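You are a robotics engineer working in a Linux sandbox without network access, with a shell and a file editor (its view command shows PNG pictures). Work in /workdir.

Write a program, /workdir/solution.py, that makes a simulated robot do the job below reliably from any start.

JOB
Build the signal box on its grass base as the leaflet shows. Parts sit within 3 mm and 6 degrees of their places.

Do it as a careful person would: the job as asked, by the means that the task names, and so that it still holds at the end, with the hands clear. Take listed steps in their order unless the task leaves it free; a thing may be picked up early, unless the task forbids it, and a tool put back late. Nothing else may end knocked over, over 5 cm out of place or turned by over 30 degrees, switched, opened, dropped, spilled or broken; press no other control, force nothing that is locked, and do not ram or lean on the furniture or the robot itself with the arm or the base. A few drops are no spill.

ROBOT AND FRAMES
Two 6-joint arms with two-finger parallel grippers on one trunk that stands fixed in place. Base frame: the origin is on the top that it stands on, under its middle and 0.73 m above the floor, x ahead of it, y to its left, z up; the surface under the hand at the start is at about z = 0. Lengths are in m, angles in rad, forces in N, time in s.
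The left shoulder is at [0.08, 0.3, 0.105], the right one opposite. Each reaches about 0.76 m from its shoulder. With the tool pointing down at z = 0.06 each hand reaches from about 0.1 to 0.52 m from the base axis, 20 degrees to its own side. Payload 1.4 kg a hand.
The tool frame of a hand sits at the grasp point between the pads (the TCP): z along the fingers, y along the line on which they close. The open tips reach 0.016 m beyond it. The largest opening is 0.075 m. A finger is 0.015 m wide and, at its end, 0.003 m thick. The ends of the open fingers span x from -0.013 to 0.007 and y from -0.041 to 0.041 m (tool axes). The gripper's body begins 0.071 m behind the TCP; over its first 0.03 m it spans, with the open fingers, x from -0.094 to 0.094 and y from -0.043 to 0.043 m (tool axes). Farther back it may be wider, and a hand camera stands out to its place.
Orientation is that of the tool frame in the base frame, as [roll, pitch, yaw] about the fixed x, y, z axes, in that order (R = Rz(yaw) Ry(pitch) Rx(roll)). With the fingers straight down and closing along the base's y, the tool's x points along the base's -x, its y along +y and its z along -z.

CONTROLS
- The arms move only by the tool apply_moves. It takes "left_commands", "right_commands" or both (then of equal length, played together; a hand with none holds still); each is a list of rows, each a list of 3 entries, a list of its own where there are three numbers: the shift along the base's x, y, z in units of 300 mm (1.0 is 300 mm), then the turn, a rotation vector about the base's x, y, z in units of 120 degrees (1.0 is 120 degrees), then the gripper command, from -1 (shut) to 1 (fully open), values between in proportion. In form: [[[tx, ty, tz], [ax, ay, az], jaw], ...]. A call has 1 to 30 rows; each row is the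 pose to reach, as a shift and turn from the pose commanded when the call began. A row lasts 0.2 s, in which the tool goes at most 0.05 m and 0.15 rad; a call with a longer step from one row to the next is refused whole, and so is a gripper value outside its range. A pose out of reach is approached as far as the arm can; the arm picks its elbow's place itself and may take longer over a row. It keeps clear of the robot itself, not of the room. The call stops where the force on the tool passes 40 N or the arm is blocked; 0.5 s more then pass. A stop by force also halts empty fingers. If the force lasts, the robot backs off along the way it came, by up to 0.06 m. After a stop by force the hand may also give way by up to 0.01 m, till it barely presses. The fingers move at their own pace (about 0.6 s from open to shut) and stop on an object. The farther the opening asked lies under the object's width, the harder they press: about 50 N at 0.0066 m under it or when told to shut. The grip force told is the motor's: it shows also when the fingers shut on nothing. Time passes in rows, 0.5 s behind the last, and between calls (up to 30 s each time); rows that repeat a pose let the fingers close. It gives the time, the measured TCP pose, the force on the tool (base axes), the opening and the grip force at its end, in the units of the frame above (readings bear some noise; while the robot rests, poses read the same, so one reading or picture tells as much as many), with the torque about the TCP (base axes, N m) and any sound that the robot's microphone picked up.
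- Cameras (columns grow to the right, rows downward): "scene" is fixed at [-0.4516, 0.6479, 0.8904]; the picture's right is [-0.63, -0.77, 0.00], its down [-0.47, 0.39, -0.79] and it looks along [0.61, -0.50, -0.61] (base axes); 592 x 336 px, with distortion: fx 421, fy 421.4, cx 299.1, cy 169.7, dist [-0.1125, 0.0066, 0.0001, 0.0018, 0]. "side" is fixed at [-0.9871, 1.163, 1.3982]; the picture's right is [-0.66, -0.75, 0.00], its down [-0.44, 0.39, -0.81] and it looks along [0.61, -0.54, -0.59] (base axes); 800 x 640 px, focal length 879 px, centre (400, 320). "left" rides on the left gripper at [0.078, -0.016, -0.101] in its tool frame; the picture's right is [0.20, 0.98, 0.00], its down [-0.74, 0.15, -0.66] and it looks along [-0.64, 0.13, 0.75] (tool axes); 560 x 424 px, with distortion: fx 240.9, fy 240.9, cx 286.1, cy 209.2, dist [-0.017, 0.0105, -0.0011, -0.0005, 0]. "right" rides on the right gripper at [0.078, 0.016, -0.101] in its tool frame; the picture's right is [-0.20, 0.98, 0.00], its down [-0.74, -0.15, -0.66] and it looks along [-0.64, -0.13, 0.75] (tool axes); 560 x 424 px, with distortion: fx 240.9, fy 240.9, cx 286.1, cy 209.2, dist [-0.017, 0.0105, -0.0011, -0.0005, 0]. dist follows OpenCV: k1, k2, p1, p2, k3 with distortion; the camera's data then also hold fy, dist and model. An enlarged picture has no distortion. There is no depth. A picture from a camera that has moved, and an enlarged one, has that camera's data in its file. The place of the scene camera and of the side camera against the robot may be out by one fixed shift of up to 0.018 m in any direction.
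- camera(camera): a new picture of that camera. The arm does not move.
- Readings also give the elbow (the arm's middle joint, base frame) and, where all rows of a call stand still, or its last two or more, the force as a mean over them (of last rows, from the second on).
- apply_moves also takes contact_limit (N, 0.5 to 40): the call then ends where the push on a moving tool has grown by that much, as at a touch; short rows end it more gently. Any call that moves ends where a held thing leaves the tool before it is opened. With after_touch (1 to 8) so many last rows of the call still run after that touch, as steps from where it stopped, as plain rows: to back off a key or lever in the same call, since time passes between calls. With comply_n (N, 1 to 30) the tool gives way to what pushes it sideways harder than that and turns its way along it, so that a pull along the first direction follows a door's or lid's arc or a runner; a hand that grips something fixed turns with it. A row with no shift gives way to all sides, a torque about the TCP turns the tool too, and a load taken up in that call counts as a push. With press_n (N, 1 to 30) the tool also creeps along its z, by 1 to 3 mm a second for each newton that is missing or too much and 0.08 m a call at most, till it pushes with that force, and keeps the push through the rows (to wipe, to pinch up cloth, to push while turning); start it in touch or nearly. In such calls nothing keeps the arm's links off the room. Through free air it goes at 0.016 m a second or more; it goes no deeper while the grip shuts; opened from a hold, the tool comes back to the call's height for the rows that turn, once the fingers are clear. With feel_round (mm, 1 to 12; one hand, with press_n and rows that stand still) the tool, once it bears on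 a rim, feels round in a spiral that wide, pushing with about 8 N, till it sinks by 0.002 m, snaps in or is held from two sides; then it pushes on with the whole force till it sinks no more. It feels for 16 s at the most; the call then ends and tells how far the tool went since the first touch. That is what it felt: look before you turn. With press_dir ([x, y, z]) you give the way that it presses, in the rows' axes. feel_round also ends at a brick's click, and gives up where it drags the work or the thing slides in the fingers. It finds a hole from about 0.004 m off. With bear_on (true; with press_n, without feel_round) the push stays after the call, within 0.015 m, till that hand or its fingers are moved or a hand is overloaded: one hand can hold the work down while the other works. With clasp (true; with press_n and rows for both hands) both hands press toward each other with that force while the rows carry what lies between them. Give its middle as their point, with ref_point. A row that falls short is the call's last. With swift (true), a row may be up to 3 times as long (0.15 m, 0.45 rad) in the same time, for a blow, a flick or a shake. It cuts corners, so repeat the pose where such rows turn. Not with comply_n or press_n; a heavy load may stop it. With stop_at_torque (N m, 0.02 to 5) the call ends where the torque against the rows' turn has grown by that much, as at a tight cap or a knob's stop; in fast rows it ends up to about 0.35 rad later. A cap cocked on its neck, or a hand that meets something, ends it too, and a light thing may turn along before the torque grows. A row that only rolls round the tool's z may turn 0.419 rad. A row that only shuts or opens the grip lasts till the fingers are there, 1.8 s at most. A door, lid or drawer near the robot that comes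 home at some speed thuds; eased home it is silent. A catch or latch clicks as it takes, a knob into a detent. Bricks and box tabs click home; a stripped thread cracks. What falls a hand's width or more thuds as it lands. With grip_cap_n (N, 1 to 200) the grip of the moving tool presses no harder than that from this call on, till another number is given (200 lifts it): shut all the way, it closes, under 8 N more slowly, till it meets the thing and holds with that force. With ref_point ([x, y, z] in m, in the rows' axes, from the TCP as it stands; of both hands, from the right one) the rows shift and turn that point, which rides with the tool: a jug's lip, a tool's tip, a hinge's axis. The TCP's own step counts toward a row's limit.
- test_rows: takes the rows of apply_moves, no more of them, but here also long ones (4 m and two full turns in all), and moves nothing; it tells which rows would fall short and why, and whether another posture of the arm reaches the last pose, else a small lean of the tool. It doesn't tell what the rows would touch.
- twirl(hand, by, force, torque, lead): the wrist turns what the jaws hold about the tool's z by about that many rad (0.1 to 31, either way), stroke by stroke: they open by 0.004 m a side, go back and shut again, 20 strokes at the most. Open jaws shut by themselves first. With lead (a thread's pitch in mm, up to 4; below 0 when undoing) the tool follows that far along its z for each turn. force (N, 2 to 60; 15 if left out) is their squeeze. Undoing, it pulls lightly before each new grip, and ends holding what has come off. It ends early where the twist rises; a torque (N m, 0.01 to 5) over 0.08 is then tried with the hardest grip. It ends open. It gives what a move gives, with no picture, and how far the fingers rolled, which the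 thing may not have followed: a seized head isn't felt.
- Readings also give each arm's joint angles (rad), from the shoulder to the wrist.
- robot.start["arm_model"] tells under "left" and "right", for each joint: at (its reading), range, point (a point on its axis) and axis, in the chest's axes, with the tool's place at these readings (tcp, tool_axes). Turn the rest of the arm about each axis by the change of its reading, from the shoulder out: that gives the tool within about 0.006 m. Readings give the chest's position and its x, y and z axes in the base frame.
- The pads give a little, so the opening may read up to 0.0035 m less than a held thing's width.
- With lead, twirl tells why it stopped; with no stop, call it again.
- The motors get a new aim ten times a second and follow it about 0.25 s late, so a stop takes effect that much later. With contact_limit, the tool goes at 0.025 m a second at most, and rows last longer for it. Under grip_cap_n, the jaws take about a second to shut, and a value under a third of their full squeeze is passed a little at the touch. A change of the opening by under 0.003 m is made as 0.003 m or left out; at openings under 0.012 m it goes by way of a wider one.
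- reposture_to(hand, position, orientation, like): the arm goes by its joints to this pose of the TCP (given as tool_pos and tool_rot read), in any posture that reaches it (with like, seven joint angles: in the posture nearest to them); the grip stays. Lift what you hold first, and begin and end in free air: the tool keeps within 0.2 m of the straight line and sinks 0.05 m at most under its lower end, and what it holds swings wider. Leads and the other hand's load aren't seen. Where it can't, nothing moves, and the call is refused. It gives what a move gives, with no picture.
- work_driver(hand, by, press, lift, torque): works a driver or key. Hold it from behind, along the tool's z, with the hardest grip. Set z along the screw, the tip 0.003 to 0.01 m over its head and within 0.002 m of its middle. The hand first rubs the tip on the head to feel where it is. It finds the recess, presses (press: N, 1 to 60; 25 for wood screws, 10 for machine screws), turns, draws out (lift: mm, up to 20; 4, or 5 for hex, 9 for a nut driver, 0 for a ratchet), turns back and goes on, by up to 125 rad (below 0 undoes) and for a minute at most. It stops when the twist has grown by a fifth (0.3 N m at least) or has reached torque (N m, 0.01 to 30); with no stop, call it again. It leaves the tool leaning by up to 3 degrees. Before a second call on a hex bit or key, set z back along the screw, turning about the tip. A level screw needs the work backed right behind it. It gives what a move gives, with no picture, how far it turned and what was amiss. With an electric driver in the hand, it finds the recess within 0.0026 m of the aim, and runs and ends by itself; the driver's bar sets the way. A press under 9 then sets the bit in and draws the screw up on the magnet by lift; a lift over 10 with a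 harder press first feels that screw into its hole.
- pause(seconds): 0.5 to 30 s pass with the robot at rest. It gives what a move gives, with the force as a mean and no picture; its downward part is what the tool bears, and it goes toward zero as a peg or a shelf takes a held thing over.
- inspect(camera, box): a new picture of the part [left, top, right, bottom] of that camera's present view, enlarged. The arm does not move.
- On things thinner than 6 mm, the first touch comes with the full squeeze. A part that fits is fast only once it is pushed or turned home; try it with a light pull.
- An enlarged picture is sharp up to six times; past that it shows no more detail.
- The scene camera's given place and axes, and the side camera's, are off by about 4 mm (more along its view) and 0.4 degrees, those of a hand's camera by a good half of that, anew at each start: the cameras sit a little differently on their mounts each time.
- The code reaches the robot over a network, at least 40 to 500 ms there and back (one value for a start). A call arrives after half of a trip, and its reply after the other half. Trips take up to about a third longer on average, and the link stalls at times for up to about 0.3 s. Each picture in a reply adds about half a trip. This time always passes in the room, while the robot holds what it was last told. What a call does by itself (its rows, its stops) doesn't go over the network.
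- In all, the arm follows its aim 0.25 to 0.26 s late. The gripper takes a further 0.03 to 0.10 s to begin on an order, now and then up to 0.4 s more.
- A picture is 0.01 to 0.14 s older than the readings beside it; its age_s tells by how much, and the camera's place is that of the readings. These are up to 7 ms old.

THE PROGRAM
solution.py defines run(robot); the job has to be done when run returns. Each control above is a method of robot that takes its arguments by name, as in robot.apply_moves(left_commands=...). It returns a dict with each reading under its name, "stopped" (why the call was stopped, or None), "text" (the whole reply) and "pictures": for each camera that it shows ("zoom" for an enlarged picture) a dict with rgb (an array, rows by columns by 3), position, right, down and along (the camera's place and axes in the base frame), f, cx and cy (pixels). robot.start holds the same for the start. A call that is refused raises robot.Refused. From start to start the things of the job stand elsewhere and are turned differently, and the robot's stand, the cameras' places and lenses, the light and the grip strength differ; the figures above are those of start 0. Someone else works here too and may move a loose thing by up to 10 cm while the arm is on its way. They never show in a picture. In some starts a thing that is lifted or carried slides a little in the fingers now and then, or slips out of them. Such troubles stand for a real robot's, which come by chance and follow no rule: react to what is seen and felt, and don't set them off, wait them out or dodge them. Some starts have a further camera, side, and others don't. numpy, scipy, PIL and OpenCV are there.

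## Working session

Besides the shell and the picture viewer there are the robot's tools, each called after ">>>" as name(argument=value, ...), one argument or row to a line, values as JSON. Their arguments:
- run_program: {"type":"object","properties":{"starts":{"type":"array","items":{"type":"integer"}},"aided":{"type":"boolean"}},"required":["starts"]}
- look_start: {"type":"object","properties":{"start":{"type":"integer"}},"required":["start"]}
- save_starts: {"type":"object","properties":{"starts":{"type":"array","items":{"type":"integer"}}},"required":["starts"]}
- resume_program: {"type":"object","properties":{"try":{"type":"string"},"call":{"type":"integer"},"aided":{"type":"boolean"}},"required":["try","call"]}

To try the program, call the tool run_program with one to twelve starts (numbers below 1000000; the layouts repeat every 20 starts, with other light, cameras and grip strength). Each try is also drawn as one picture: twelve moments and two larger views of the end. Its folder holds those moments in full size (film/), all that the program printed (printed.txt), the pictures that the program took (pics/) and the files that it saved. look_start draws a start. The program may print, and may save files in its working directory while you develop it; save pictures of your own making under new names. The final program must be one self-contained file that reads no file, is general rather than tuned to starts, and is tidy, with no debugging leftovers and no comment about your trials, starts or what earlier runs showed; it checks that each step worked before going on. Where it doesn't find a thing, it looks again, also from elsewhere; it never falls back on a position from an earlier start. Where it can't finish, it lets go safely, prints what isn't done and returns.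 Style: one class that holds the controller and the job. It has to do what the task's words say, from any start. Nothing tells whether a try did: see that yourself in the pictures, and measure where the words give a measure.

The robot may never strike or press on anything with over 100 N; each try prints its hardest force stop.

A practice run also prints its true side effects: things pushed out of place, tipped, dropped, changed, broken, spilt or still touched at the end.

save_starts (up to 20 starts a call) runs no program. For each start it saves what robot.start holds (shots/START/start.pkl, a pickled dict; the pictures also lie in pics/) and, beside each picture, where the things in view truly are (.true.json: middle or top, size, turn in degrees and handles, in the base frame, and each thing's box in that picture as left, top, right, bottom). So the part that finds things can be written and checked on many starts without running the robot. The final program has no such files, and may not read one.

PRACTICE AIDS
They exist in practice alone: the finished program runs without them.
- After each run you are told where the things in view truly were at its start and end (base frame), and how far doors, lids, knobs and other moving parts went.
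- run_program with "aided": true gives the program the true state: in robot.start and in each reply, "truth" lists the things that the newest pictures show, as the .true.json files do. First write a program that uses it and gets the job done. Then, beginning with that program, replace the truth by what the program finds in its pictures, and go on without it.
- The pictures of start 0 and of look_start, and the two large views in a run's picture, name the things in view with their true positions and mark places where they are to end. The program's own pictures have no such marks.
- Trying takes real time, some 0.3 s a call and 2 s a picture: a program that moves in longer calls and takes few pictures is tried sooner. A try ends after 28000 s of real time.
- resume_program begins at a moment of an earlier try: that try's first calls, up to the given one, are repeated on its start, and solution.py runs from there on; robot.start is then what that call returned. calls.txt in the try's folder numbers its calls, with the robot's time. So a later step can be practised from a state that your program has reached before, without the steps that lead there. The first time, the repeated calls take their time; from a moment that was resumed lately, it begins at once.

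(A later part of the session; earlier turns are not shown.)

```bash
cd /workdir && sed -n 420,806p src/f_job.py
```

```text
        ends = np.array([self.q[hand], goal])
        clear, least, best = self.room(hand, ends), np.inf, None
        for attempt in range(500):
            if attempt < 10 or attempt % 3 == 0:
                stops = ends + self.rng.normal(size=(2, 6)) * min(attempt / 150, 0.6) + np.array([0, -1, 0, 0.5, 0, 0]) * (attempt % 10) / 16
            else:
                stops = best + self.rng.normal(size=(2, 6)) * self.rng.choice((0.04, 0.1, 0.25))
            corners = [ends[0], *np.clip(stops, LIMITS[0] + 0.03, LIMITS[1] - 0.03), goal]
            path = np.concatenate([np.linspace(a, b, 2 + int(norm((b - a) * (3, 3, 2, 2, 1, 1)) / 0.15)) for a, b in zip(corners, corners[1:])])
            tips = links(path)[:, -1, :3, 3]
            easing = 1 / (1 + (attempt / 250) ** 2)
            needed = np.minimum(0.004 + 0.016 * easing, (clear + 0.15 * easing * norm(tips[:, None] - tips[[0, -1]])).min(1))
            lack = needed - 0.002 - self.room(hand, path)
            if lack.max() < 0:
                return self.follow(hand, path, 0.025 if self.load(hand) else 0.04)
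            if (cost := norm(np.maximum(lack, 0)) + 5e-5 * len(path)) < least:
                least, best = cost, stops
        raise RuntimeError(f"the {hand} arm has no free way")

    def vantages(self, hand, points, near, far):
        """Joint readings at which the hand's camera looks at some of these points, and its poses there."""
        count = 6000
        turns = Rotation.from_euler("ZYZ", self.rng.uniform((0, 105, 0), (360, 175, 360), (count, 3)), degrees=True)
        cameras = (pose(self.rng.choice(points, count), turns.as_rotvec())
                   @ pose(np.outer(self.rng.uniform(near, far, count), (0, 0, -1)), self.rng.uniform((-0.45, -0.35, 0), (-0.25, 0.35, 0), (count, 3))))
        q = self.solve(hand, cameras @ inv(self.pose[EYE[hand]]))
        good = np.flatnonzero(leeway(q) > 0.08)[:400]
        return q[good], cameras[good]

    def scout(self, hand, middle, half):
        """Takes pictures that show as much of an area as can be from a new side, and keeps them for searching."""
        points = middle[:2] + self.rng.uniform(-1, 1, (200, 2)) * half
        points = np.c_[np.clip(points, (0.06, self.sides[0] - 0.1), (FRONT, self.sides[1])), np.full(200, 0.02)]
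        q, cameras = self.vantages(hand, points, 0.2, 0.38)
        shown, sights = coverage(cameras, points)
        shown *= nearness(self.things["feet"], points + np.array([-0.02, 0.03, 0.07, 0.12])[:, None, None, None] * sights).min(0) > 0
        novelty = np.ones(shown.shape)
        for view in self.views:
            shown_before, sights_before = coverage(view.told, points)
            novelty *= np.sqrt(1 - shown_before * np.maximum(0.4, 1 - norm(sights - sights_before)) + 1e-3)
        merit = (shown * novelty).sum(1) * (self.room(hand, q) > 0.025)
        if merit.any():
            self.travel(hand, q[merit.argmax()])
            windows = [self.window(hand, points)] if max(half) < 0.05 else [(0, 0, 300, 225), (260, 0, 560, 225)]
            self.views += [self.snap(hand, window) for window in windows]

    def reach(self, hand, *targets, pace=0.01, **options):
        """Goes straight through true tool poses."""
        stops = [self.where(hand), *targets]
        path = self.solve(hand, np.concatenate([a @ nudge(np.linspace(0, 1, 8)[:, None] * twist_of(inv(a) @ b)) for a, b in zip(stops, stops[1:])]))
        if leeway(path[-1]) < -0.02:
            raise RuntimeError(f"a pose is out of the {hand} arm's reach")
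        return self.follow(hand, path, pace, **options)

    def stray(self, hand, target):
        """How far the fingertips, or the corners of what they hold, are to the side of where a tool pose has them."""
        load = self.load(hand)
        points = carry(self.pose[load], self.things[load].box) if load else np.array([(0, y, 0.016) for y in both(0.02)])
        misses = carry(self.where(hand), points) - carry(target, points)
        return norm(misses * (1, 1, 0.25)).max()

    def settle(self, hand, target, tolerance):
        """Comes down to a true tool pose, again if it is missed: the joints' friction then acts alike each time."""
        for attempt in range(4):
            self.reach(hand, raised(target, self.ceiling(hand, target, 0.012)), target, pace=0.004)
            if self.stray(hand, target) < tolerance * (1 + attempt / 3):
                return

    def ceiling(self, hand, tool, height):
        """How much of a height the tool can rise from a pose."""
        heights = np.linspace(0, height, 11)
        return heights[np.cumprod(leeway(self.solve(hand, raised(tool, heights))) > 0).sum() - 1] if leeway(self.solve(hand, tool)) > 0 else 0

    def rise(self, hand, height):
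        self.reach(hand, raised(self.where(hand), self.ceiling(hand, self.where(hand), height)), pace=0.007)

    def park(self, hand, coming=()):
        """Draws an arm back, out of the other's way, also at joint readings that this is about to have."""
        side, other = np.sign(SHOULDER[hand][1, 3]), OTHER[hand]
        rests = np.array([(swing * side, *bends, 1.3, 0, 0) for bends in ((-0.45, 1.6), (-0.85, 1.3)) for swing in (0.1, -0.1, 0.5, 0.9)])
        room = self.room(hand, rests, others=self.arm_balls(other, np.array([self.q[other], *coming])).reshape(-1, 4))
        rest = rests[np.argmax(np.minimum(room, 0.025))]
        if np.abs(self.q[hand] - rest).max() > 0.1:
            self.travel(hand, rest)

    def set_jaw(self, hand, opening):
        self.jaw[hand] = float(np.clip(opening, 0, WIDEST))
        self.play(hand, [self.read(hand)] * 3)

    # ---- planning

    def seats(self, name):
        thing = self.things[name]
        return self.where(thing.on) @ thing.place @ thing.turns

    def drift(self, name, T):
        """How far a part at a pose is to the side of its place on the base, given in the base's level plane."""
        place = np.eye(4)
        while name != "base":
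            place, name = self.kit[name].place @ place, self.kit[name].on
        return ((T - self.where("base") @ place)[:3, 3]) * (1, 1, 0)

    def aim(self, name, plan):
        """Where a plan puts its part down; in a seat, the play is used to make up for the drift of the parts below."""
        if plan.spot is not None:
            return plan.spot
        seat = self.seats(name)[plan.goal]
        return pose(-0.5 * MM * np.tanh(self.drift(name, seat) / MM)) @ seat

    def spots(self, name):
        """Free places on the table or on a board at which a part can be set down to be taken anew."""
        thing, count = self.things[name], 1500
        rests = np.array([raised(rest, -carry(rest, thing.solid.probes)[:, 2].min()) for rest in thing.rests[:1 + (name in ("butt", "stove", "chimney"))]])
        poses = level_poses(self.rng.uniform((0.15, -0.4, 0, -np.pi), (0.47, 0.4, 0, np.pi), (count, 4))) @ self.rng.choice(rests, count)
        on = {board: (np.abs(carry(inv(self.where(board)) @ poses, thing.box)[..., :2]) < self.things[board].half[:2] - 0.015).all((1, 2))
              for board in ("wall board", "roof board")}
        poses = raised(poses, 8 * MM * (on["wall board"] | on["roof board"]))
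        free = np.ones(count, bool)
        for other in set(self.known()) - {name}:
            free &= gap(thing.solid, raised(poses, 0.015 * on.get(other, 0)), self.things[other].solid, self.where(other)) > 0.012
        return poses[free][:120]

    def strain(self, hand, tools, lift):
        """A quick cost of tool poses that are reached from above: their lean, and the joints' nearness to their limits."""
        flat = tools.reshape(-1, 4, 4)
        cost = np.full(len(flat), np.inf)
        i = np.flatnonzero(flat[:, 2, 2] < 0.02)
        slack = np.minimum(leeway(self.solve(hand, flat[i])), leeway(self.solve(hand, raised(flat[i], lift))))
        i, slack = i[slack > 0.03], slack[slack > 0.03]
        above = (flat[i, 2, :3] @ gripper(hand, 30).probes.T).min(1) + flat[i, 2, 3] > 1.5 * MM
        cost[i] = np.where(above, (np.arccos(-flat[i, 2, 2].clip(-1)) / 0.6) ** 2 + (np.maximum(0.25 - slack, 0) / 0.15) ** 2, np.inf)
        return cost.reshape(tools.shape[:-2])

    def tightness(self, hand, tool, width, gaps, lift, without):
        """The cost of too little room at a tool pose and above it, and the opening that leaves the most."""
        q, options = self.solve(hand, raised(tool, np.array([0, 0.25, 0.5, 1]) * lift)), []
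        least = -2 * MM if self.load(hand) else max(0.8 - 0.5 * self.setbacks, -1) * MM
        for extra in gaps:
            room = self.room(hand, q, width + extra, MAST, without).min()
            cost = sum((max(0, 4 * MM - clearance) / (2 * MM)) ** 2 for clearance in (room, extra / 2))
            options.append((cost if room > least else np.inf, width + extra))
            if not least - (extra - gaps[-1]) / 2 < room < 4 * MM:
                break
        return min(options)

    def headroom(self, name, T):
        """How far a part is lifted from a pose, or starts above it."""
        near_seat = apart(self.things[name], T, self.seats(name)).min() < 0.06
        return 0.02 + self.things[name].entry if near_seat else 0.04

    def transfer(self, name, source, goals, extra=0):
        """The best hand, grasp and goal for one move of a part; with no source, it is held already."""
        if source is None:
            hands, tools, widths, costs = [self.parent[name]], inv(self.pose[name])[None], [self.width], np.zeros(1)
        else:
            hands, (tools, widths, costs) = HANDS, self.grasps(name)
            costs = costs + self.rng.exponential(0.4 * self.setbacks + 1e-3, len(costs))
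        lift, options = self.headroom(name, goals[0]), []
        for hand in hands:
            picks = costs if source is None else costs + self.strain(hand, source @ tools, self.headroom(name, source))
            usable = np.flatnonzero(picks < np.inf)
            totals = picks[usable, None] + self.strain(hand, goals @ tools[usable, None], lift) + extra
            for g, row in zip(usable, totals):
                options += [(row[goal], hand, g, goal) for goal in np.argsort(row)[:4 if source is not None else 40] if row[goal] < np.inf]
        best, at_source = SimpleNamespace(cost=np.inf), {}
        for cost, hand, g, goal in sorted(options)[:2500]:
            if cost > best.cost - 0.2:
                break
            if (hand, g) not in at_source:
                at_source[hand, g] = (0, None) if source is None else self.tightness(
                    hand, source @ tools[g], widths[g], STRADDLE, self.headroom(name, source), None)
            picking, straddle = at_source[hand, g]
            if cost + picking < best.cost:
                putting, release = self.tightness(hand, goals[goal] @ tools[g], widths[g], RELEASE, lift, name)
                if cost + picking + putting < best.cost:
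                    best = SimpleNamespace(cost=cost + picking + putting, hand=hand, grasp=tools[g], width=widths[g],
                                           straddle=straddle, release=release, goal=goal, spot=None)
        return best

    def plan(self, name):
        """How to get a part to its seat: at once, or by way of spots where it is taken anew."""
        for stops in (1, 2):
            best = self.route(name, stops)
            if best.cost < np.inf:
                return best
        raise RuntimeError(f"no way to take the {name} to its place")

    def route(self, name, stops):
        """The first move of the best way to a part's seat with no more than so many stops."""
        source = None if self.parent[name] in HANDS else self.where(name)
        best = self.transfer(name, source, self.seats(name))
        if not stops or best.cost < (15 if source is None else 9) or name.endswith("wall"):
            return best
        spots, (tools, _, costs) = self.spots(name), self.grasps(name)
        onward = np.full(len(spots), np.inf)
        for hand in HANDS:
            seating = costs + self.strain(hand, self.seats(name) @ tools[:, None], self.headroom(name, self.seats(name)[0])).min(1)
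            usable = np.argsort(seating + 6 * spots[:, 2, :3] @ tools[:, :3, 2].T)[:, :300]
            onward = np.minimum(onward, (seating[usable] + self.strain(hand, spots[:, None] @ tools[usable], 0.04)).min(1))
        for _ in range(6 // stops):
            first = self.transfer(name, source, spots, onward)
            if first.cost >= best.cost:
                break
            first.spot = spots[first.goal]
            first.cost += self.imagine(name, first.spot, stops - 1) - onward[first.goal] + 2
            onward[first.goal] = np.inf
            best = min(best, first, key=lambda option: option.cost)
        return best

    def imagine(self, name, T, stops):
        """What it would cost to seat a part if it stood at another pose."""
        now = self.pose[name], self.parent[name]
        self.pose[name], self.parent[name] = T, None
        cost = self.route(name, stops).cost
        self.pose[name], self.parent[name] = now
        return cost

    def station(self, hand, name, goal):
        """Takes the other hand's camera to where it best sees the held part go in."""
        watcher, thing = OTHER[hand], self.things[name]
        tools = raised(goal @ inv(self.pose[name]), np.array([0, thing.entry, self.headroom(name, goal)]))
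        worker = self.arm_balls(hand, np.r_[self.solve(hand, tools), [self.q[hand]]])
        points = carry(raised(goal, np.array([0, thing.entry])), self.rng.choice(thing.edge.points, 40)).reshape(-1, 3)
        q, cameras = self.vantages(watcher, points, 0.16, 0.45)
        free = np.flatnonzero(self.room(watcher, q, others=worker.reshape(-1, 4)) > 0.03)[:60]
        scene = [(self.things[n].solid, self.where(n)) for n in self.known() if n != name] + [(gripper(hand, round(self.width / MM)), tools[1])]
        own = (tools[1] @ self.pose[EYE[hand]])[:3, 3] - points.mean(0)
        merits = []
        for camera in cameras[free]:
            seen, sight = carry(inv(camera), points), camera[:3, 3] - points.mean(0)
            depth = cast([(shape, inv(camera) @ T) for shape, T in scene], seen[:, :2] / seen[:, 2:])[0]
            shown = (depth > seen[:, 2] - 2 * MM) & (coverage(camera, points)[0] > 0) & ~blocked(carry(inv(camera), worker[1, :14, :3]), worker[1, :14, 3], seen[:, :2] / seen[:, 2:])
            merits.append(shown.mean() * (0.3 + norm(np.cross(own, sight)) / norm(own) / norm(sight)) / norm(sight) ** 0.5)
        if merits:
            self.travel(watcher, q[free[np.argmax(merits)]])

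    # ---- handling

    def surroundings(self, name, poses, margin):
        thing = self.things[name]
        return carry(np.array(poses), thing.box + np.sign(thing.box - thing.middle) * margin).reshape(-1, 3)

    def check(self, hand, name):
        """Measures a part in an enlarged picture, and gives it up as lost if it isn't there."""
        shown = name in self.observe(hand, self.surroundings(name, [self.where(name)], 0.008))
        if not shown and self.misses[name]:
            raise RuntimeError(f"the {name} is not where it was")
        return shown

    def approach(self, hand, tool, lift, name):
        """Goes to well above a tool pose and makes sure that a part there, and the loose ones round it, haven't been moved."""
        self.travel(hand, self.solve(hand, raised(tool, self.ceiling(hand, tool, max(lift, 0.07)))))
        self.observe(hand)
        self.check(hand, name)
        for other in self.known():
            if self.misses.get(other) and self.parent[other] is None:
                self.check(hand, other)

    def holds(self, hand):
        return max(self.width - 4 * MM, 0.5 * MM) < self.reading[hand + "_opening"] < self.width + 2 * MM

    def pick(self, name, plan):
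        hand, lift = plan.hand, self.headroom(name, self.where(name))

        def tool(height=0):
            return raised(self.where(name) @ plan.grasp, height)

        self.park(OTHER[hand])
        self.jaw[hand] = min(WIDEST, plan.width + 0.04)
        self.approach(hand, tool(), lift, name)
        self.jaw[hand] = plan.straddle
        self.settle(hand, tool(0.6 * lift), 1.2 * MM)
        self.check(hand, name)
        for height in (5 * MM, 0):
            if self.reach(hand, tool(height), pace=0.005, contact_limit=8) and self.where(hand)[2, 3] > tool(2 * MM)[2, 3]:
                raise RuntimeError(f"the fingers met something on their way down to the {name}")
        self.width = plan.width
        self.set_jaw(hand, 0)
        if not self.holds(hand):
            raise RuntimeError(f"the fingers missed the {name}")
        self.attach(name, hand)
        self.loosen(name, about(inv(self.pose[name]), spread(1, 1.5)))
        self.rise(hand, lift)

    def watch(self, hand, name, goal):
        """Measures the held part and what is round its goal, with both hands' cameras."""
        points = self.surroundings(name, [self.where(name), goal], 0.015)
        shown = [self.observe(eye, points) for eye in (hand, OTHER[hand])]
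        if self.misses["base"] > 2:
            raise RuntimeError("the base is not where it was")
        return shown

    def above(self, name, goal):
        """How high the highest corner of a part is above where it should be."""
        corners = self.things[name].box
        return (carry(self.where(name), corners) - carry(goal, corners))[:, 2].max()

    def lower(self, hand, name, goal, force):
        """Lets the held part straight down till it bears on something."""
        while (height := self.above(name, goal)) > -2 * MM:
            if self.reach(hand, raised(goal, max(height - 0.015, -3 * MM)) @ inv(self.pose[name]), pace=0.002, contact_limit=force) or height < 0.012:
                return

    def feel(self, hand):
        """Feels round for the hole with a held part that bears on its rim."""
        self.play(hand, [self.read(hand)] * 2, press_n=5, press_dir=[0, 0, -1], feel_round=3)

    def put(self, name, plan):
        hand, thing = plan.hand, self.things[name]
        entry = thing.entry if plan.spot is None else 0

        def goal(height=0):
            return raised(self.aim(name, plan), height)

        self.park(OTHER[hand])
        self.loosen(name, 0.04 * self.doubt(name))
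        self.approach(hand, goal() @ inv(self.pose[name]), self.headroom(name, goal()), "base")
        self.station(hand, name, goal())
        self.watch(hand, name, goal())
        for attempt in range(6):
            inside = self.above(name, goal()) < entry - 8 * MM
            if not inside:
                self.settle(hand, goal(entry + 4 * MM) @ inv(self.pose[name]), MM)
                self.watch(hand, name, goal())
                if self.stray(hand, goal(entry + 4 * MM) @ inv(self.pose[name])) > (0.7 * MM if entry else 2 * MM):
                    self.settle(hand, goal(entry + 4 * MM) @ inv(self.pose[name]), 0.6 * MM)
            self.lower(hand, name, goal(), 10 if inside else 5)
            if entry and self.above(name, goal()) > max(entry - 3 * MM, 2.5 * MM):
                self.feel(hand)
                self.lower(hand, name, goal(), 5)
            self.watch(hand, name, goal())
            centred = not entry or attempt > 2 or norm(self.drift(name, self.where(name))) < 1.7 * MM
            if centred and self.above(name, goal()) < (2.2 * MM if entry else 4.5 * MM):
                break
        else:
            raise RuntimeError(f"the {name} doesn't go in")
        self.set_jaw(hand, plan.release)
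        self.attach(name, "base" if plan.spot is None else None)
        self.loosen(name, about(pose(thing.middle), spread(0.7, 1)))
        self.rise(hand, self.headroom(name, goal()))
        self.watch(hand, name, goal())

    def seated(self, name):
        if name not in self.known() or self.parent[name] in HANDS:
            return False
        miss = [twist_of(inv(seat) @ self.where(name)) for seat in self.seats(name)]
        return any(norm(m[:3]) < 2.5 * MM and norm(m[3:5 if self.things[name].round else 6]) < 4.5 * DEG for m in miss)

    def fit(self, name):
        if self.parent[name] not in HANDS:
            self.pick(name, self.plan(name))
        self.put(name, self.plan(name))

    def recover(self):
        """Gets the hands clear after a setback, and finds what has been dropped or moved."""
        for hand in HANDS:
            name = self.load(hand)
            if name and not self.holds(hand):
                self.attach(name, None)
                self.misses[name] = 1
            elif not name and self.reading[hand + "_opening"] < self.width + 4 * MM:
                self.set_jaw(hand, self.width + RELEASE[-1])
            if self.where(hand)[2, 3] < 0.2:
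                self.rise(hand, 0.06)
        for name in self.kit:
            if name in self.lost or self.misses[name] and self.parent[name] is None:
                self.refind(name)

    def insist(self, step, done):
        """Repeats a step till it is done, and recovers from each setback on the way."""
        troubled, self.setbacks = False, 0
        while troubled or not done():
            try:
                self.recover() if troubled else step()
                troubled = False
            except (RuntimeError, self.robot.Refused):
                troubled = True
                self.setbacks += 1
                if self.setbacks > 7:
                    raise

    def build(self):
        self.survey()
        for name in list(self.kit)[1:]:
            self.insist(lambda: self.fit(name), lambda: self.seated(name))
        for hand in HANDS:
            self.park(hand)
```

```bash
cd /workdir/dev && for f in mk.sh mkdev.sh rec.py opts.py devtail.py lib.py fake.py t19.py ed.py rp.py ck.py t34.py par.sh; do echo "=== $f"; cat $f; done
```

```text
=== mk.sh
#!/bin/bash
# usage: mk.sh tail.py  -> solution.py
cd /workdir; cat src/a_math.py src/b_col.py src/b_geo.py src/c_parts.py src/d_vis.py src/e_arm.py src/f_job.py $1 > solution.py; python3 -m py_compile solution.py && wc -l solution.py
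=== mkdev.sh
#!/bin/bash
cd /workdir; cat dev/rec.py dev/opts.py dev/devtail.py > dev/tail.py; dev/mk.sh dev/tail.py
=== rec.py

import pickle, time, traceback
np.set_printoptions(precision=2, suppress=True, linewidth=200)
class Rec:
    offset=0
    def __init__(s, robot):
        s.r, s.start, s.Refused, s.log, s.truth = robot, robot.start, robot.Refused, [], {t['name']: t for t in robot.start.get('truth', [])}
    def __getattr__(s, name):
        def call(**k):
            r = getattr(s.r, name)(**k)
            s.truth.update({t['name']: t for t in r.get('truth', [])})
            s.log.append((name, k, r)); return r
        return call
    def save(s):
        pickle.dump(dict(start=s.start, log=s.log), open('rec.pkl', 'wb'))
=== opts.py
CHEAT=False; VERBOSE=True; RESUME=None; TRACE=()
def rows_to(b,hand,q,n=12):
    start=b.read(hand); P=SHOULDER[hand]@links(np.linspace(b.q[hand],q,n+1)[1:])[:,-1]
    return [[((T[:3,3]-start[:3,3])/.3).tolist(),(twist_of(T@inv(start))[3:]/(120*DEG)).tolist(),-0.2] for T in P]
def main(b):
    b.ground=0
    for h in HANDS: b.errors[h][:]=0
    b.follow('left',np.linspace(b.q['left'],[0.5,-0.3,2.0,1.5,0,0],20),0.04); b.set_jaw('left',0.03)
    rng=np.random.default_rng(0); out=[]
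    COL=body([lathe([(38,0),(38,140)],'robot')]); G=gripper('left',30)
    n=0
    while n<150:
        a=rng.uniform(-1.2,1.2); r=rng.uniform(.06,.15)
        R=Rotation.from_euler('ZYZ',rng.uniform((0,115,0),(360,180,360)),degrees=True)
        T=pose((.06+r*np.cos(a),.3+r*np.sin(a),.025),R.as_rotvec()); q=b.solve('left',T)
        if leeway(q)<.05 or carry(T,G.probes)[:,2].min()<0: continue
        g=gap(G,T[None],COL,pose((.06,.3,0)))[0]; sp=b.arm_balls('left',q)
        up=(nearness(G,carry(inv(T),sp[1:6,:3]))-sp[1:6,3]).min()
        if not -.01<min(g,up)<.06: continue
        rep=b.robot.test_rows(left_commands=rows_to(b,'left',q)); n+=1
        out.append((q,T,g,up,ball_gap(sp[14:],sp[:6]),{k:v for k,v in rep.items() if k not in('pictures','truth')}))
    pickle.dump(out,open('self.pkl','wb')); print(out[0][-1])
=== devtail.py

NAMES={'signal box base':'base','brick staircase':'stairs','window wall':'window wall','long plain wall':'long wall','door wall':'door wall','short plain wall':'short wall','cabin floor':'floor','lever frame':'levers','iron stove':'stove','glazed cabin':'cabin','slate roof':'roof','brick chimney':'chimney','water butt':'butt'}
def true_of(t):
    T=pose(turn=(0,0,t['yaw']*DEG))@pose(turn=(t['tilt']*DEG,0,0)); T[:3,3]=np.array(t['centre'])-T[:3,2]*t['size'][2]/2; return T
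RESUME_FILE=RESUME and '/workdir/runs/%s/ck%d.pkl'%RESUME
class Dev(Builder):
    def __init__(s,r):
        s.out=open('log.txt','w',buffering=1); s.troubles=[]; s.depth=0; s.meas=[]; 
        if RESUME:
            ck=pickle.load(open(RESUME_FILE,'rb')); r.truth=ck.pop('truth'); now=r.start; r.start=dict(now,pictures=ck['lens']); r.offset=RESUME[1]
        super().__init__(r)
        if RESUME: s.__dict__.update(ck); s.take(now)
    def say(s,*a): print('%d'%(len(s.robot.log)+s.robot.offset),' '.join(' '.join(map(str,a)).split()).replace('[ ','[').replace(' ]',']'),file=s.out)
    def truth(s): return {NAMES[n]:t for n,t in s.robot.truth.items() if n in NAMES}
    def measure(s,view,name):
        r=super().measure(view,name)
        if r is not None: s.meas.append(name.split()[0]+('' if r else '(MISS)'))
        return r
    def observe(s,hand,points=None):
        s.meas=[]; r=super().observe(hand,points); 
        if VERBOSE>1 or 'MISS' in ''.join(s.meas): s.say('obs',hand[0],'wide' if points is None else 'zoom',' '.join(s.meas))
        return r
    def search(s,name,views):
        T,l=super().search(name,views); t=s.truth().get(name); e=None
        if t and T is not None: e=np.r_[(T[:3,3]+T[:3,2]*t['size'][2]/2-t['centre'])*1000,(np.degrees(np.arctan2(T[1,0],T[0,0]))-t['yaw']+180/len(s.kit[name].turns))%(360/len(s.kit[name].turns))-180/len(s.kit[name].turns)]
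        s.say('search',name,round(l,2),None if e is None else e.round())
        if CHEAT and t and t['tilt']<30 and len(views)>1 and (e is None or l<SURE or abs(e).max()>25):
            s.say('CHEAT',name); return true_of(t),1
        return T,l
    def find_panel(s,name,near):
        super().find_panel(name,near); t=s.robot.truth.get('signal box '+name); T=s.where(name)@at(96*(name=='leaflet'))
        if t: s.say('panel',name,((T[:2,3]-t['centre'][:2])*1000).round(),round(np.degrees(twist_of(T)[5])-t['yaw']-90))
    KEEP='pose parent cov errors q jaw width lost misses setbacks ground front sides mount lens reading'.split()
    def fit(s,name):
        pickle.dump(dict({k:getattr(s,k) for k in s.KEEP},truth=s.robot.truth),open('ck%d.pkl'%(len(s.robot.log)+s.robot.offset),'wb')); s.say('== fit',name); return super().fit(name)
    def survey(s):
        if not RESUME: super().survey()
    def feel(s,hand):
        a=s.where(hand); super().feel(hand); s.say('FEEL',(s.where(hand)-a)[:3,3]*1000,s.reading['stopped'],s.reading['text'][:250] if VERBOSE else '')
    def plan(s,name):
        t=time.process_time(); p=super().plan(name); G=s.where(name)@p.grasp
        s.say('plan',name,p.hand,'cost %.1f'%p.cost,'spot' if p.spot is not None else 'seat',(p.grasp[:3,3]*1000).round(),'dir',p.grasp[:3,2],'w',p.width,'%.1fs'%(time.process_time()-t)); return p
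    def reach(s,hand,*targets,**k):
        r=super().reach(hand,*targets,**k); target=targets[-1]; d=(s.where(hand)-target)[:3,3]*1000
        if VERBOSE and len(targets)==1: s.say('reach z %.1f'%(target[2,3]*1000),d.round(1),'F',np.array(s.reading[hand+'_ft_force']),'op %.1f'%(s.reading[hand+'_opening']*1000),(s.reading['stopped'] or '')[:40])
        return r
    def settle(s,hand,target,tol):
        n=len(s.robot.log); super().settle(hand,target,tol)
        if VERBOSE: s.say('settle',len(s.robot.log)-n,'%.1f'%(s.stray(hand,target)*1000))
    def watch(s,hand,name,goal):
        r=super().watch(hand,name,goal); s.seen=' '.join(''.join(c for c,n in (('P',name),('b','base'),('o',s.kit[name].on)) if n in x) or '-' for x in r); s.rel(name); return r
    def rel(s,name):
        th=s.kit[name]; m=min((twist_of(inv(x)@s.where(name)) for x in s.seats(name)),key=lambda m:norm(m[3:])); tr=s.truth(); x=''
        if name in tr and 'base' in tr:
            a=(inv(true_of(tr['base']))@np.r_[tr[name]['centre'],1])[:3]*1000; b=(inv(s.where('base'))@s.where(name)@[0,0,tr[name]['size'][2]/2,1])[:3]*1000; x='err %s tilt %s'%((b-a).round(1),tr[name]['tilt'])
        s.say('  rel',s.seen,(m[:3]*1000).round(1),np.degrees(m[3:]).round(1),x)
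    def verdict(s):
        tr=s.truth(); B=inv(true_of(tr['base'])); out=[]
        for name in list(s.kit)[1:]:
            P=np.eye(4); n=name
            while n!='base': P,n=s.kit[n].place@P,s.kit[n].on
            t=tr[name]; d=norm((B@np.r_[t['centre'],1]-P@[0,0,t['size'][2]/2,1])[:3])*1000; p=360/len(s.kit[name].turns)
            y=0 if s.kit[name].round else abs((t['yaw']-tr['base']['yaw']-np.degrees(twist_of(P)[5])+p/2)%p-p/2)
            out.append((round(d,1),round(y),t['tilt'],name))
        return 'worst %s %s'%(max(out),[o for o in out if o[0]>3 or o[1]>4 or o[2]>4])
def traced(n):
    f=getattr(Dev,n)
    def g(s,*a,**k):
        s.say('>',n,*[x if isinstance(x,str) else '' for x in a]); s.depth+=1
        try: return f(s,*a,**k)
        except (RuntimeError,s.robot.Refused) as e:
            if not getattr(e,'told',0): e.told=1; s.say('!!',e); s.troubles.append(str(e)[:60])
            raise
        finally: s.depth-=1
    setattr(Dev,n,g)
for n in TRACE: traced(n)
def run(robot):
    r=Rec(robot); b=Dev(r); t=time.process_time()
    try: main(b)
    except Exception: print('\n'.join(l[:150] for l in traceback.format_exc().split('\n')[-9:] if '~' not in l and '^' not in l))
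    try: r.camera(camera='scene'); v=b.verdict()
    except Exception as e: v=repr(e)
    print('cpu %d'%(time.process_time()-t),'seated',sum(b.seated(n) for n in list(b.kit)[1:]),v,b.troubles); b.say('END',v)
    r.save()
=== lib.py
import pickle,sys,os,json,time,glob
SRC=[f for f in ('a_math','b_col','b_geo','c_parts','d_vis','e_arm','f_job') if os.path.exists(f'/workdir/src/{f}.py')]
for f in SRC: exec(compile(open(f'/workdir/src/{f}.py').read(),f'/workdir/src/{f}.py','exec'))
np.set_printoptions(precision=2,suppress=True,linewidth=200)
def toolof(r,h):
    T=pose(r[h+'_tool_pos']); T[:3,:3]=Rotation.from_euler('xyz',r[h+'_tool_rot']).as_matrix(); return T
def sheet(ims,cols,name='a'):
    ims=list(ims); ims+=[np.zeros_like(ims[0])]*(-len(ims)%cols)
    cv2.imwrite(f'/workdir/pics/{name}.png',np.vstack([np.hstack(ims[i:i+cols]) for i in range(0,len(ims),cols)])[...,::-1])
NAMES={'signal box base':'base','brick staircase':'stairs','window wall':'window wall','long plain wall':'long wall','door wall':'door wall','short plain wall':'short wall','cabin floor':'floor','lever frame':'levers','iron stove':'stove','glazed cabin':'cabin','slate roof':'roof','brick chimney':'chimney','water butt':'butt','signal box roof board':'rboard','signal box wall board':'wboard'}
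def rec(run): return pickle.load(open(glob.glob(f'/workdir/runs/{run}*/rec.pkl')[0],'rb'))
def true_of(t):
    """middle, yaw, tilt -> pose (upright things only are exact)"""
    T=pose(turn=(0,0,t['yaw']*DEG))@pose(turn=(t['tilt']*DEG,0,0)); T[:3,3]=np.array(t['centre'])-T[:3,2]*t['size'][2]/2
    return T@at(yaw=90) if 'board' in t['name'] else T
def truths(R):
    tr={}
    for r in [R['start']]+[r for n,k,r in R['log']]:
        for t in r.get('truth',[]):
            if t['name'] in NAMES: tr[NAMES[t['name']]]=t
    return tr
def err(thing,T,t):
    """middle error mm, yaw error deg, tilt error"""
    d=(T[:3,3]+T[:3,2]*t['size'][2]/2-t['centre'])*1000; tilt=np.degrees(np.arccos(np.clip(T[2,2],-1,1)))
    if t['tilt']>30: return np.r_[d,0,tilt-t['tilt']]
    p=360/len(thing.twins[:24]); yaw=np.degrees(np.arctan2(T[1,0],T[0,0]))-t['yaw']-90*('board' in t['name'])
    return np.r_[d,0 if thing.round else (yaw+p/2)%p-p/2,tilt-t['tilt']]
class Stub:
    def __init__(s,start): s.start=start
    def camera(s,camera): return s.reply
def replay(run):
    R=rec(run); st=Stub(R['start']); b=Builder(st)
    for n,k,r in R['log']:
        if n=='apply_moves': b.take(r)
        if n=='camera': st.reply=r; b.views.append(b.snap(k['camera']))
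    return b,truths(R)
RUNS='010_start21 010_start26 011_start20 011_start23 011_start25 011_start29 011_start32 011_start33 011_start35'.split()
=== fake.py
from lib import *
class Fake:
    """kinematic stand-in without pictures"""
    class Refused(Exception): pass
    def __init__(s,start): s.start=start; s.T={h:toolof(start,h) for h in HANDS}; s.n=0
    def apply_moves(s,**k):
        r={'stopped':None,'time':0}
        for h in HANDS:
            rows=k.get(h+'_commands')
            if rows:
                P=np.array([[0,0,0]]+[x[0] for x in rows])*.3; R=Rotation.from_rotvec(np.array([[0,0,0]]+[x[1] for x in rows])*120*DEG)
                assert norm(np.diff(P,axis=0)).max()<.05 and (R[1:]*R[:-1].inv()).magnitude().max()<.15
                s.T[h][:3,3]+=P[-1]; s.T[h][:3,:3]=R[-1].as_matrix()@s.T[h][:3,:3]; s.n+=len(rows); r[h+'_opening']=(rows[-1][2]+1)/2*.075
            r[h+'_tool_pos']=s.T[h][:3,3].copy(); r[h+'_tool_rot']=Rotation.from_matrix(s.T[h][:3,:3]).as_euler('xyz')
        return r
    def camera(s,camera):
        p=dict(s.start['pictures'][camera]); C=s.T[camera]@inv(toolof(s.start,camera))@frame(p['position'],p['right'],p['down'],p['along'])
        p.update(position=C[:3,3],right=C[:3,0],down=C[:3,1],along=C[:3,2]); print(camera,s.T[camera][:3,3],C[:3,3],s.n); return {'pictures':{camera:p}}
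if __name__=='__main__':
  for n in(0,1):
    t=time.time(); f=Fake(pickle.load(open(f'/workdir/shots/{n}/start.pkl','rb'))); b=Builder(f); print(time.time()-t); b.survey(); print(time.time()-t,f.T['left'][:3,3])
=== t19.py
from fake import *
def world(n):
    tr={}; leaf=None
    for f in glob.glob(f'/workdir/shots/{n}/pics/*.true.json'):
        j=json.load(open(f))
        for t in (j if isinstance(j,list) else j['things']):
            if t['name'] in NAMES: tr[NAMES[t['name']]]=t
            if 'leaflet' in t['name']: leaf=t
    b=Builder(Fake(pickle.load(open(f'/workdir/shots/{n}/start.pkl','rb'))))
    for k,t in tr.items():
        if 'board' in k: b.assume({'wboard':'wall board','rboard':'roof board'}[k],true_of(t),0)
        else: b.assume(k,true_of(t),0)
    if leaf: b.assume('leaflet',at(*np.array(leaf['centre'][:2])*1000,0,leaf['yaw']+90)@at(-96),0)
    b.ground=0; b.front=BACK_WALL; b.sides=b.where('roof board')[1,3]-.26,.75
    return b
if __name__=='__main__':
  for n in map(int,sys.argv[1:]):
    b=world(n); out=[]; t0=time.time()
    for name in list(b.kit)[1:]:
        if name not in b.lost:
            try: p=b.plan(name); out.append('%s%s%.0f'%(p.hand[0],'' if p.spot is None else 'S',p.cost))
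            except RuntimeError as e: out.append('XX')
        else: out.append('?')
        b.assume(name,b.seats(name)[0],0)
    print('%2d'%n,' '.join('%5s'%o for o in out),'%.0fs'%(time.time()-t0),flush=True)
=== ed.py
def sub(p,pairs):
    p='/workdir/'+p; s=open(p).read()
    for a,b in pairs:
        assert s.count(a)==1,(p,a,s.count(a))
        s=s.replace(a,b)
    open(p,'w').write(s)
def between(p,a,b,new):
    p='/workdir/'+p; s=open(p).read(); assert s.count(a)==1,(a,s.count(a)); i=s.index(a); j=s.index(b,i) if b else len(s)
    open(p,'w').write(s[:i]+new+s[j:])
=== rp.py
from lib import *
class Done(Exception): pass
class Replay:
    class Refused(Exception): pass
    def __init__(s,run):
        s.R=rec(run); s.start=s.R['start']; s.i=0; s.stop=len(s.R['log'])
    def __getattr__(s,name):
        def call(**k):
            if s.i>=s.stop: raise Done()
            n,kk,r=s.R['log'][s.i]
            if n!=name: raise Done('diverged at %d'%s.i)
            s.i+=1; return r
        return call
def surveyed(run):
    """a builder with the views of the recorded first survey"""
    r=Replay(run); b=Builder(r); log=r.R['log']; n0=0
    first=int([l for l in open(glob.glob(f'/workdir/runs/{run}*/log.txt')[0]) if 'search' in l][0].split()[0])
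    while r.i<first:
        n,k,rep=log[r.i]
        if n=='apply_moves': r.i+=1; b.take(rep)
        else: b.views.append(b.snap(k['camera'],k.get('box')))
    tr={}
    for rep in [r.start]+[x[2] for x in log[:first]]:
        for t in rep.get('truth',[]):
            if t['name'] in NAMES: tr[NAMES[t['name']]]=t
    return b,tr
def draw(b,view,scene=None,scale=1):
    im=view.image.clip(0,255).astype('u1').copy()
    for shape,T in scene or []:
        p=carry(T,shape.probes); p=p[p[:,2]>.02]
        for x,y in pixels(view,p): 
            if 0<=x<view.size[0] and 0<=y<view.size[1]: im[int(y),int(x)]=(255,0,255)
    return cv2.resize(im,None,fx=scale,fy=scale,interpolation=cv2.INTER_AREA)
=== ck.py
from fake import *
def restore(run,call):
    d=glob.glob(f'/workdir/runs/{run}*')[0]; ck=pickle.load(open(f'{d}/ck{call}.pkl','rb')); tr=ck.pop('truth')
    f=Fake(dict(ck['reading'],pictures=ck['lens'])); b=Builder(f); b.__dict__.update(ck); b.setbacks=0
    return b,{NAMES[n]:t for n,t in tr.items() if n in NAMES}
def why(b,hand,q):
    fr=true_links(hand,q[None],b.errors[hand]); sp=balls(fr); T=fr[:,-1]; G=gripper(hand,round(b.reading[hand+'_opening']/MM)); o={}
    o['other']=ball_gap(sp[:,2:],b.arm_balls(OTHER[hand],b.q[OTHER[hand]]))[0]-.01; o['mast']=ball_gap(sp[:,2:],MAST)[0]-.01; o['self']=ball_gap(sp[:,14:],sp[:,:6])[0]+.01
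    for nm,(P,r) in (('arm',(sp[0,4:14,:3],sp[0,4:14,3])),('grip',(carry(T[0],G.probes),0))):
        x,y,z=P.T
        for k,v in (('ground',z-b.ground),('front',.9*(np.minimum(b.front+.4*z,BACK_WALL)-x)),('right',y-b.sides[0]),('left',b.sides[1]-y)): o[nm+k]=(v-r).min()
    for n in b.known():
        if n!=b.load(hand):
            o[n]=min(gap(G,T,b.things[n].solid,b.where(n))[0],(nearness(b.things[n].solid,carry(inv(b.where(n)),sp[0,4:14,:3]))-sp[0,4:14,3]).min())
            if b.load(hand): o[n]=min(o[n],gap(b.things[b.load(hand)].solid,T@b.pose[b.load(hand)],b.things[n].solid,b.where(n))[0])
    k=min(o,key=o.get); return '%s:%.0f'%(k,o[k]*1000)
=== t34.py
from rp import *
class NoMove(Exception): pass
def study(*a): raise NoMove()
for run in sys.argv[1:]:
    b,tr=surveyed(run); t0=time.time(); S=b.search; res={}
    def search(name,views,fallen):
        l,T=S(name,views,fallen)
        if len(views)>1:
            e=err(b.kit[name],T,tr[name]) if T is not None and name in tr and tr[name]['tilt']<30 else (np.r_[(carry(T,b.kit[name].middle[None])[0]-tr[name]['centre'])*1000,0,0] if T is not None and name in tr else np.ones(5)*99)
            if name=='butt': e[4]=0
            res.setdefault(name,[]).append('%.2f%s'%(l,'X' if abs(e[:3]).max()>25 or abs(e[3:]).max()>20 else '~' if abs(e[3:]).max()>4 else ''))
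        return l,T
    b.search=search; b.seek=lambda *a: None
    try: b.discover()
    except Exception as e: print('EXC',repr(e)); import traceback; traceback.print_exc(limit=-2)
    print(run[-2:],' '.join('%s:%s'%(n[:3],'/'.join(v)) for n,v in res.items()),'%.0fs'%(time.time()-t0),flush=True)
=== par.sh
#!/bin/bash
# par.sh script args... : splits the arguments over two processes
export OMP_NUM_THREADS=1; s=$1; shift; a=(); b=(); i=0
for x in "$@"; do if ((i++ % 2)); then b+=("$x"); else a+=("$x"); fi; done
python3 $s "${a[@]}" > /tmp/par_a 2>&1 & python3 $s "${b[@]}" > /tmp/par_b 2>&1; wait; cat /tmp/par_a /tmp/par_b | tail -${N:-40} | cut -c1-${W:-260}
```

View /workdir/start0/pics/000_side.png

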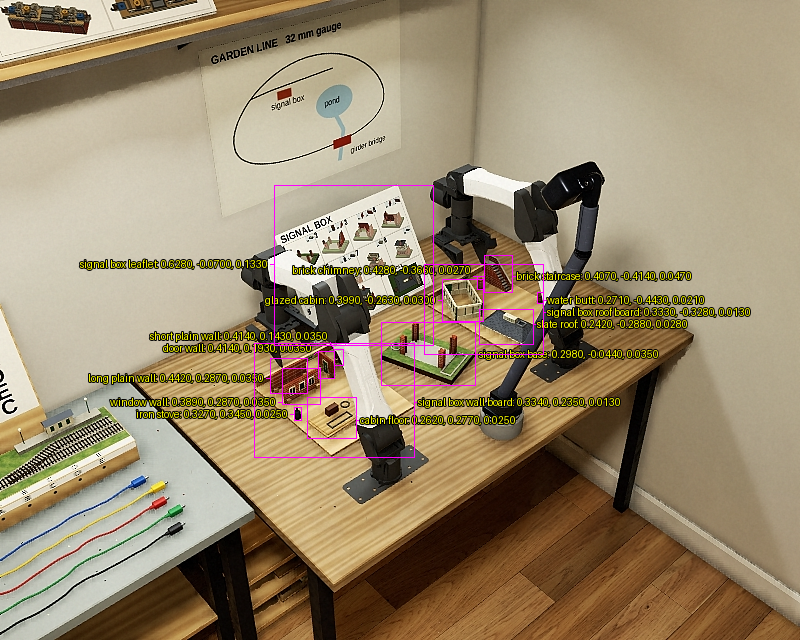

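```bash
cd /workdir && grep -h MISS runs/018_*/log.txt | tr ' ' '\n' | grep MISS | sort | uniq -c; grep -c . runs/018_start44/log.txt; grep -n MISS runs/018_start{44,45,50,51,54}/log.txt | cut -c1-200 | head -30; cat runs/018_start51/printed.txt | cut -c1-300 | head -20
```

```text
      8 butt(MISS)
      5 chimney(MISS)
      4 door(MISS)
     25 levers(MISS)
      2 long(MISS)
      4 short(MISS)
     10 stove(MISS)
272
runs/018_start44/log.txt:75:151 obs r zoom base stairs short(MISS)
runs/018_start44/log.txt:89:171 obs l zoom base butt(MISS) stairs short long cabin roof chimney
runs/018_start44/log.txt:210:380 obs r zoom base stairs window floor stove(MISS) cabin
runs/018_start44/log.txt:221:393 obs r wide base stairs door window floor levers(MISS) cabin roof chimney
runs/018_start44/log.txt:247:444 obs l zoom base butt stairs long floor levers(MISS) cabin roof
runs/018_start45/log.txt:32:78 obs l zoom base butt(MISS)
runs/018_start45/log.txt:38:85 obs l zoom base butt(MISS)
runs/018_start45/log.txt:41:88 obs l zoom base butt(MISS)
runs/018_start45/log.txt:256:408 obs l zoom base floor stove levers(MISS) cabin
runs/018_start45/log.txt:344:555 obs r zoom roof chimney(MISS)
runs/018_start45/log.txt:350:565 obs r zoom roof chimney(MISS)
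runs/018_start45/log.txt:356:573 obs r zoom roof chimney(MISS)
runs/018_start45/log.txt:361:581 obs r zoom roof chimney(MISS)
runs/018_start50/log.txt:225:391 obs r zoom base stairs floor stove levers(MISS) cabin chimney
runs/018_start50/log.txt:226:392 obs l zoom stairs window floor stove levers(MISS) cabin roof
runs/018_start50/log.txt:230:398 obs r zoom base stairs stove levers(MISS) cabin chimney
runs/018_start50/log.txt:231:399 obs l zoom stairs window floor levers(MISS) cabin roof
runs/018_start50/log.txt:234:403 obs l zoom stairs window levers(MISS) cabin roof
runs/018_start50/log.txt:246:421 obs l zoom base butt stairs window floor stove levers(MISS) cabin roof
runs/018_start50/log.txt:249:425 obs l zoom base butt stairs window floor levers(MISS) cabin roof
runs/018_start50/log.txt:253:429 obs l zoom base butt stairs window floor levers(MISS) cabin roof
runs/018_start50/log.txt:256:433 obs l zoom base butt stairs window floor levers(MISS) cabin roof
runs/018_start51/log.txt:47:95 obs l zoom base butt(MISS)
runs/018_start51/log.txt:53:103 obs l zoom base butt(MISS)
runs/018_start51/log.txt:151:260 obs r zoom base long door(MISS) cabin
runs/018_start51/log.txt:174:293 obs l zoom base stairs short long door(MISS) window
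runs/018_start51/log.txt:190:319 obs r zoom base butt stairs long(MISS) floor levers
runs/018_start51/log.txt:225:374 obs l zoom base floor stove(MISS) cabin
runs/018_start51/log.txt:228:381 obs l zoom base floor levers(MISS)
runs/018_start51/log.txt:232:385 obs l zoom base floor stove levers(MISS)
cpu 171 seated 10 worst (np.float64(1.4), 1, 0, 'cabin') [] ['the butt has slipped out of the fingers', 'the chimney has slipped out of the fingers']
```

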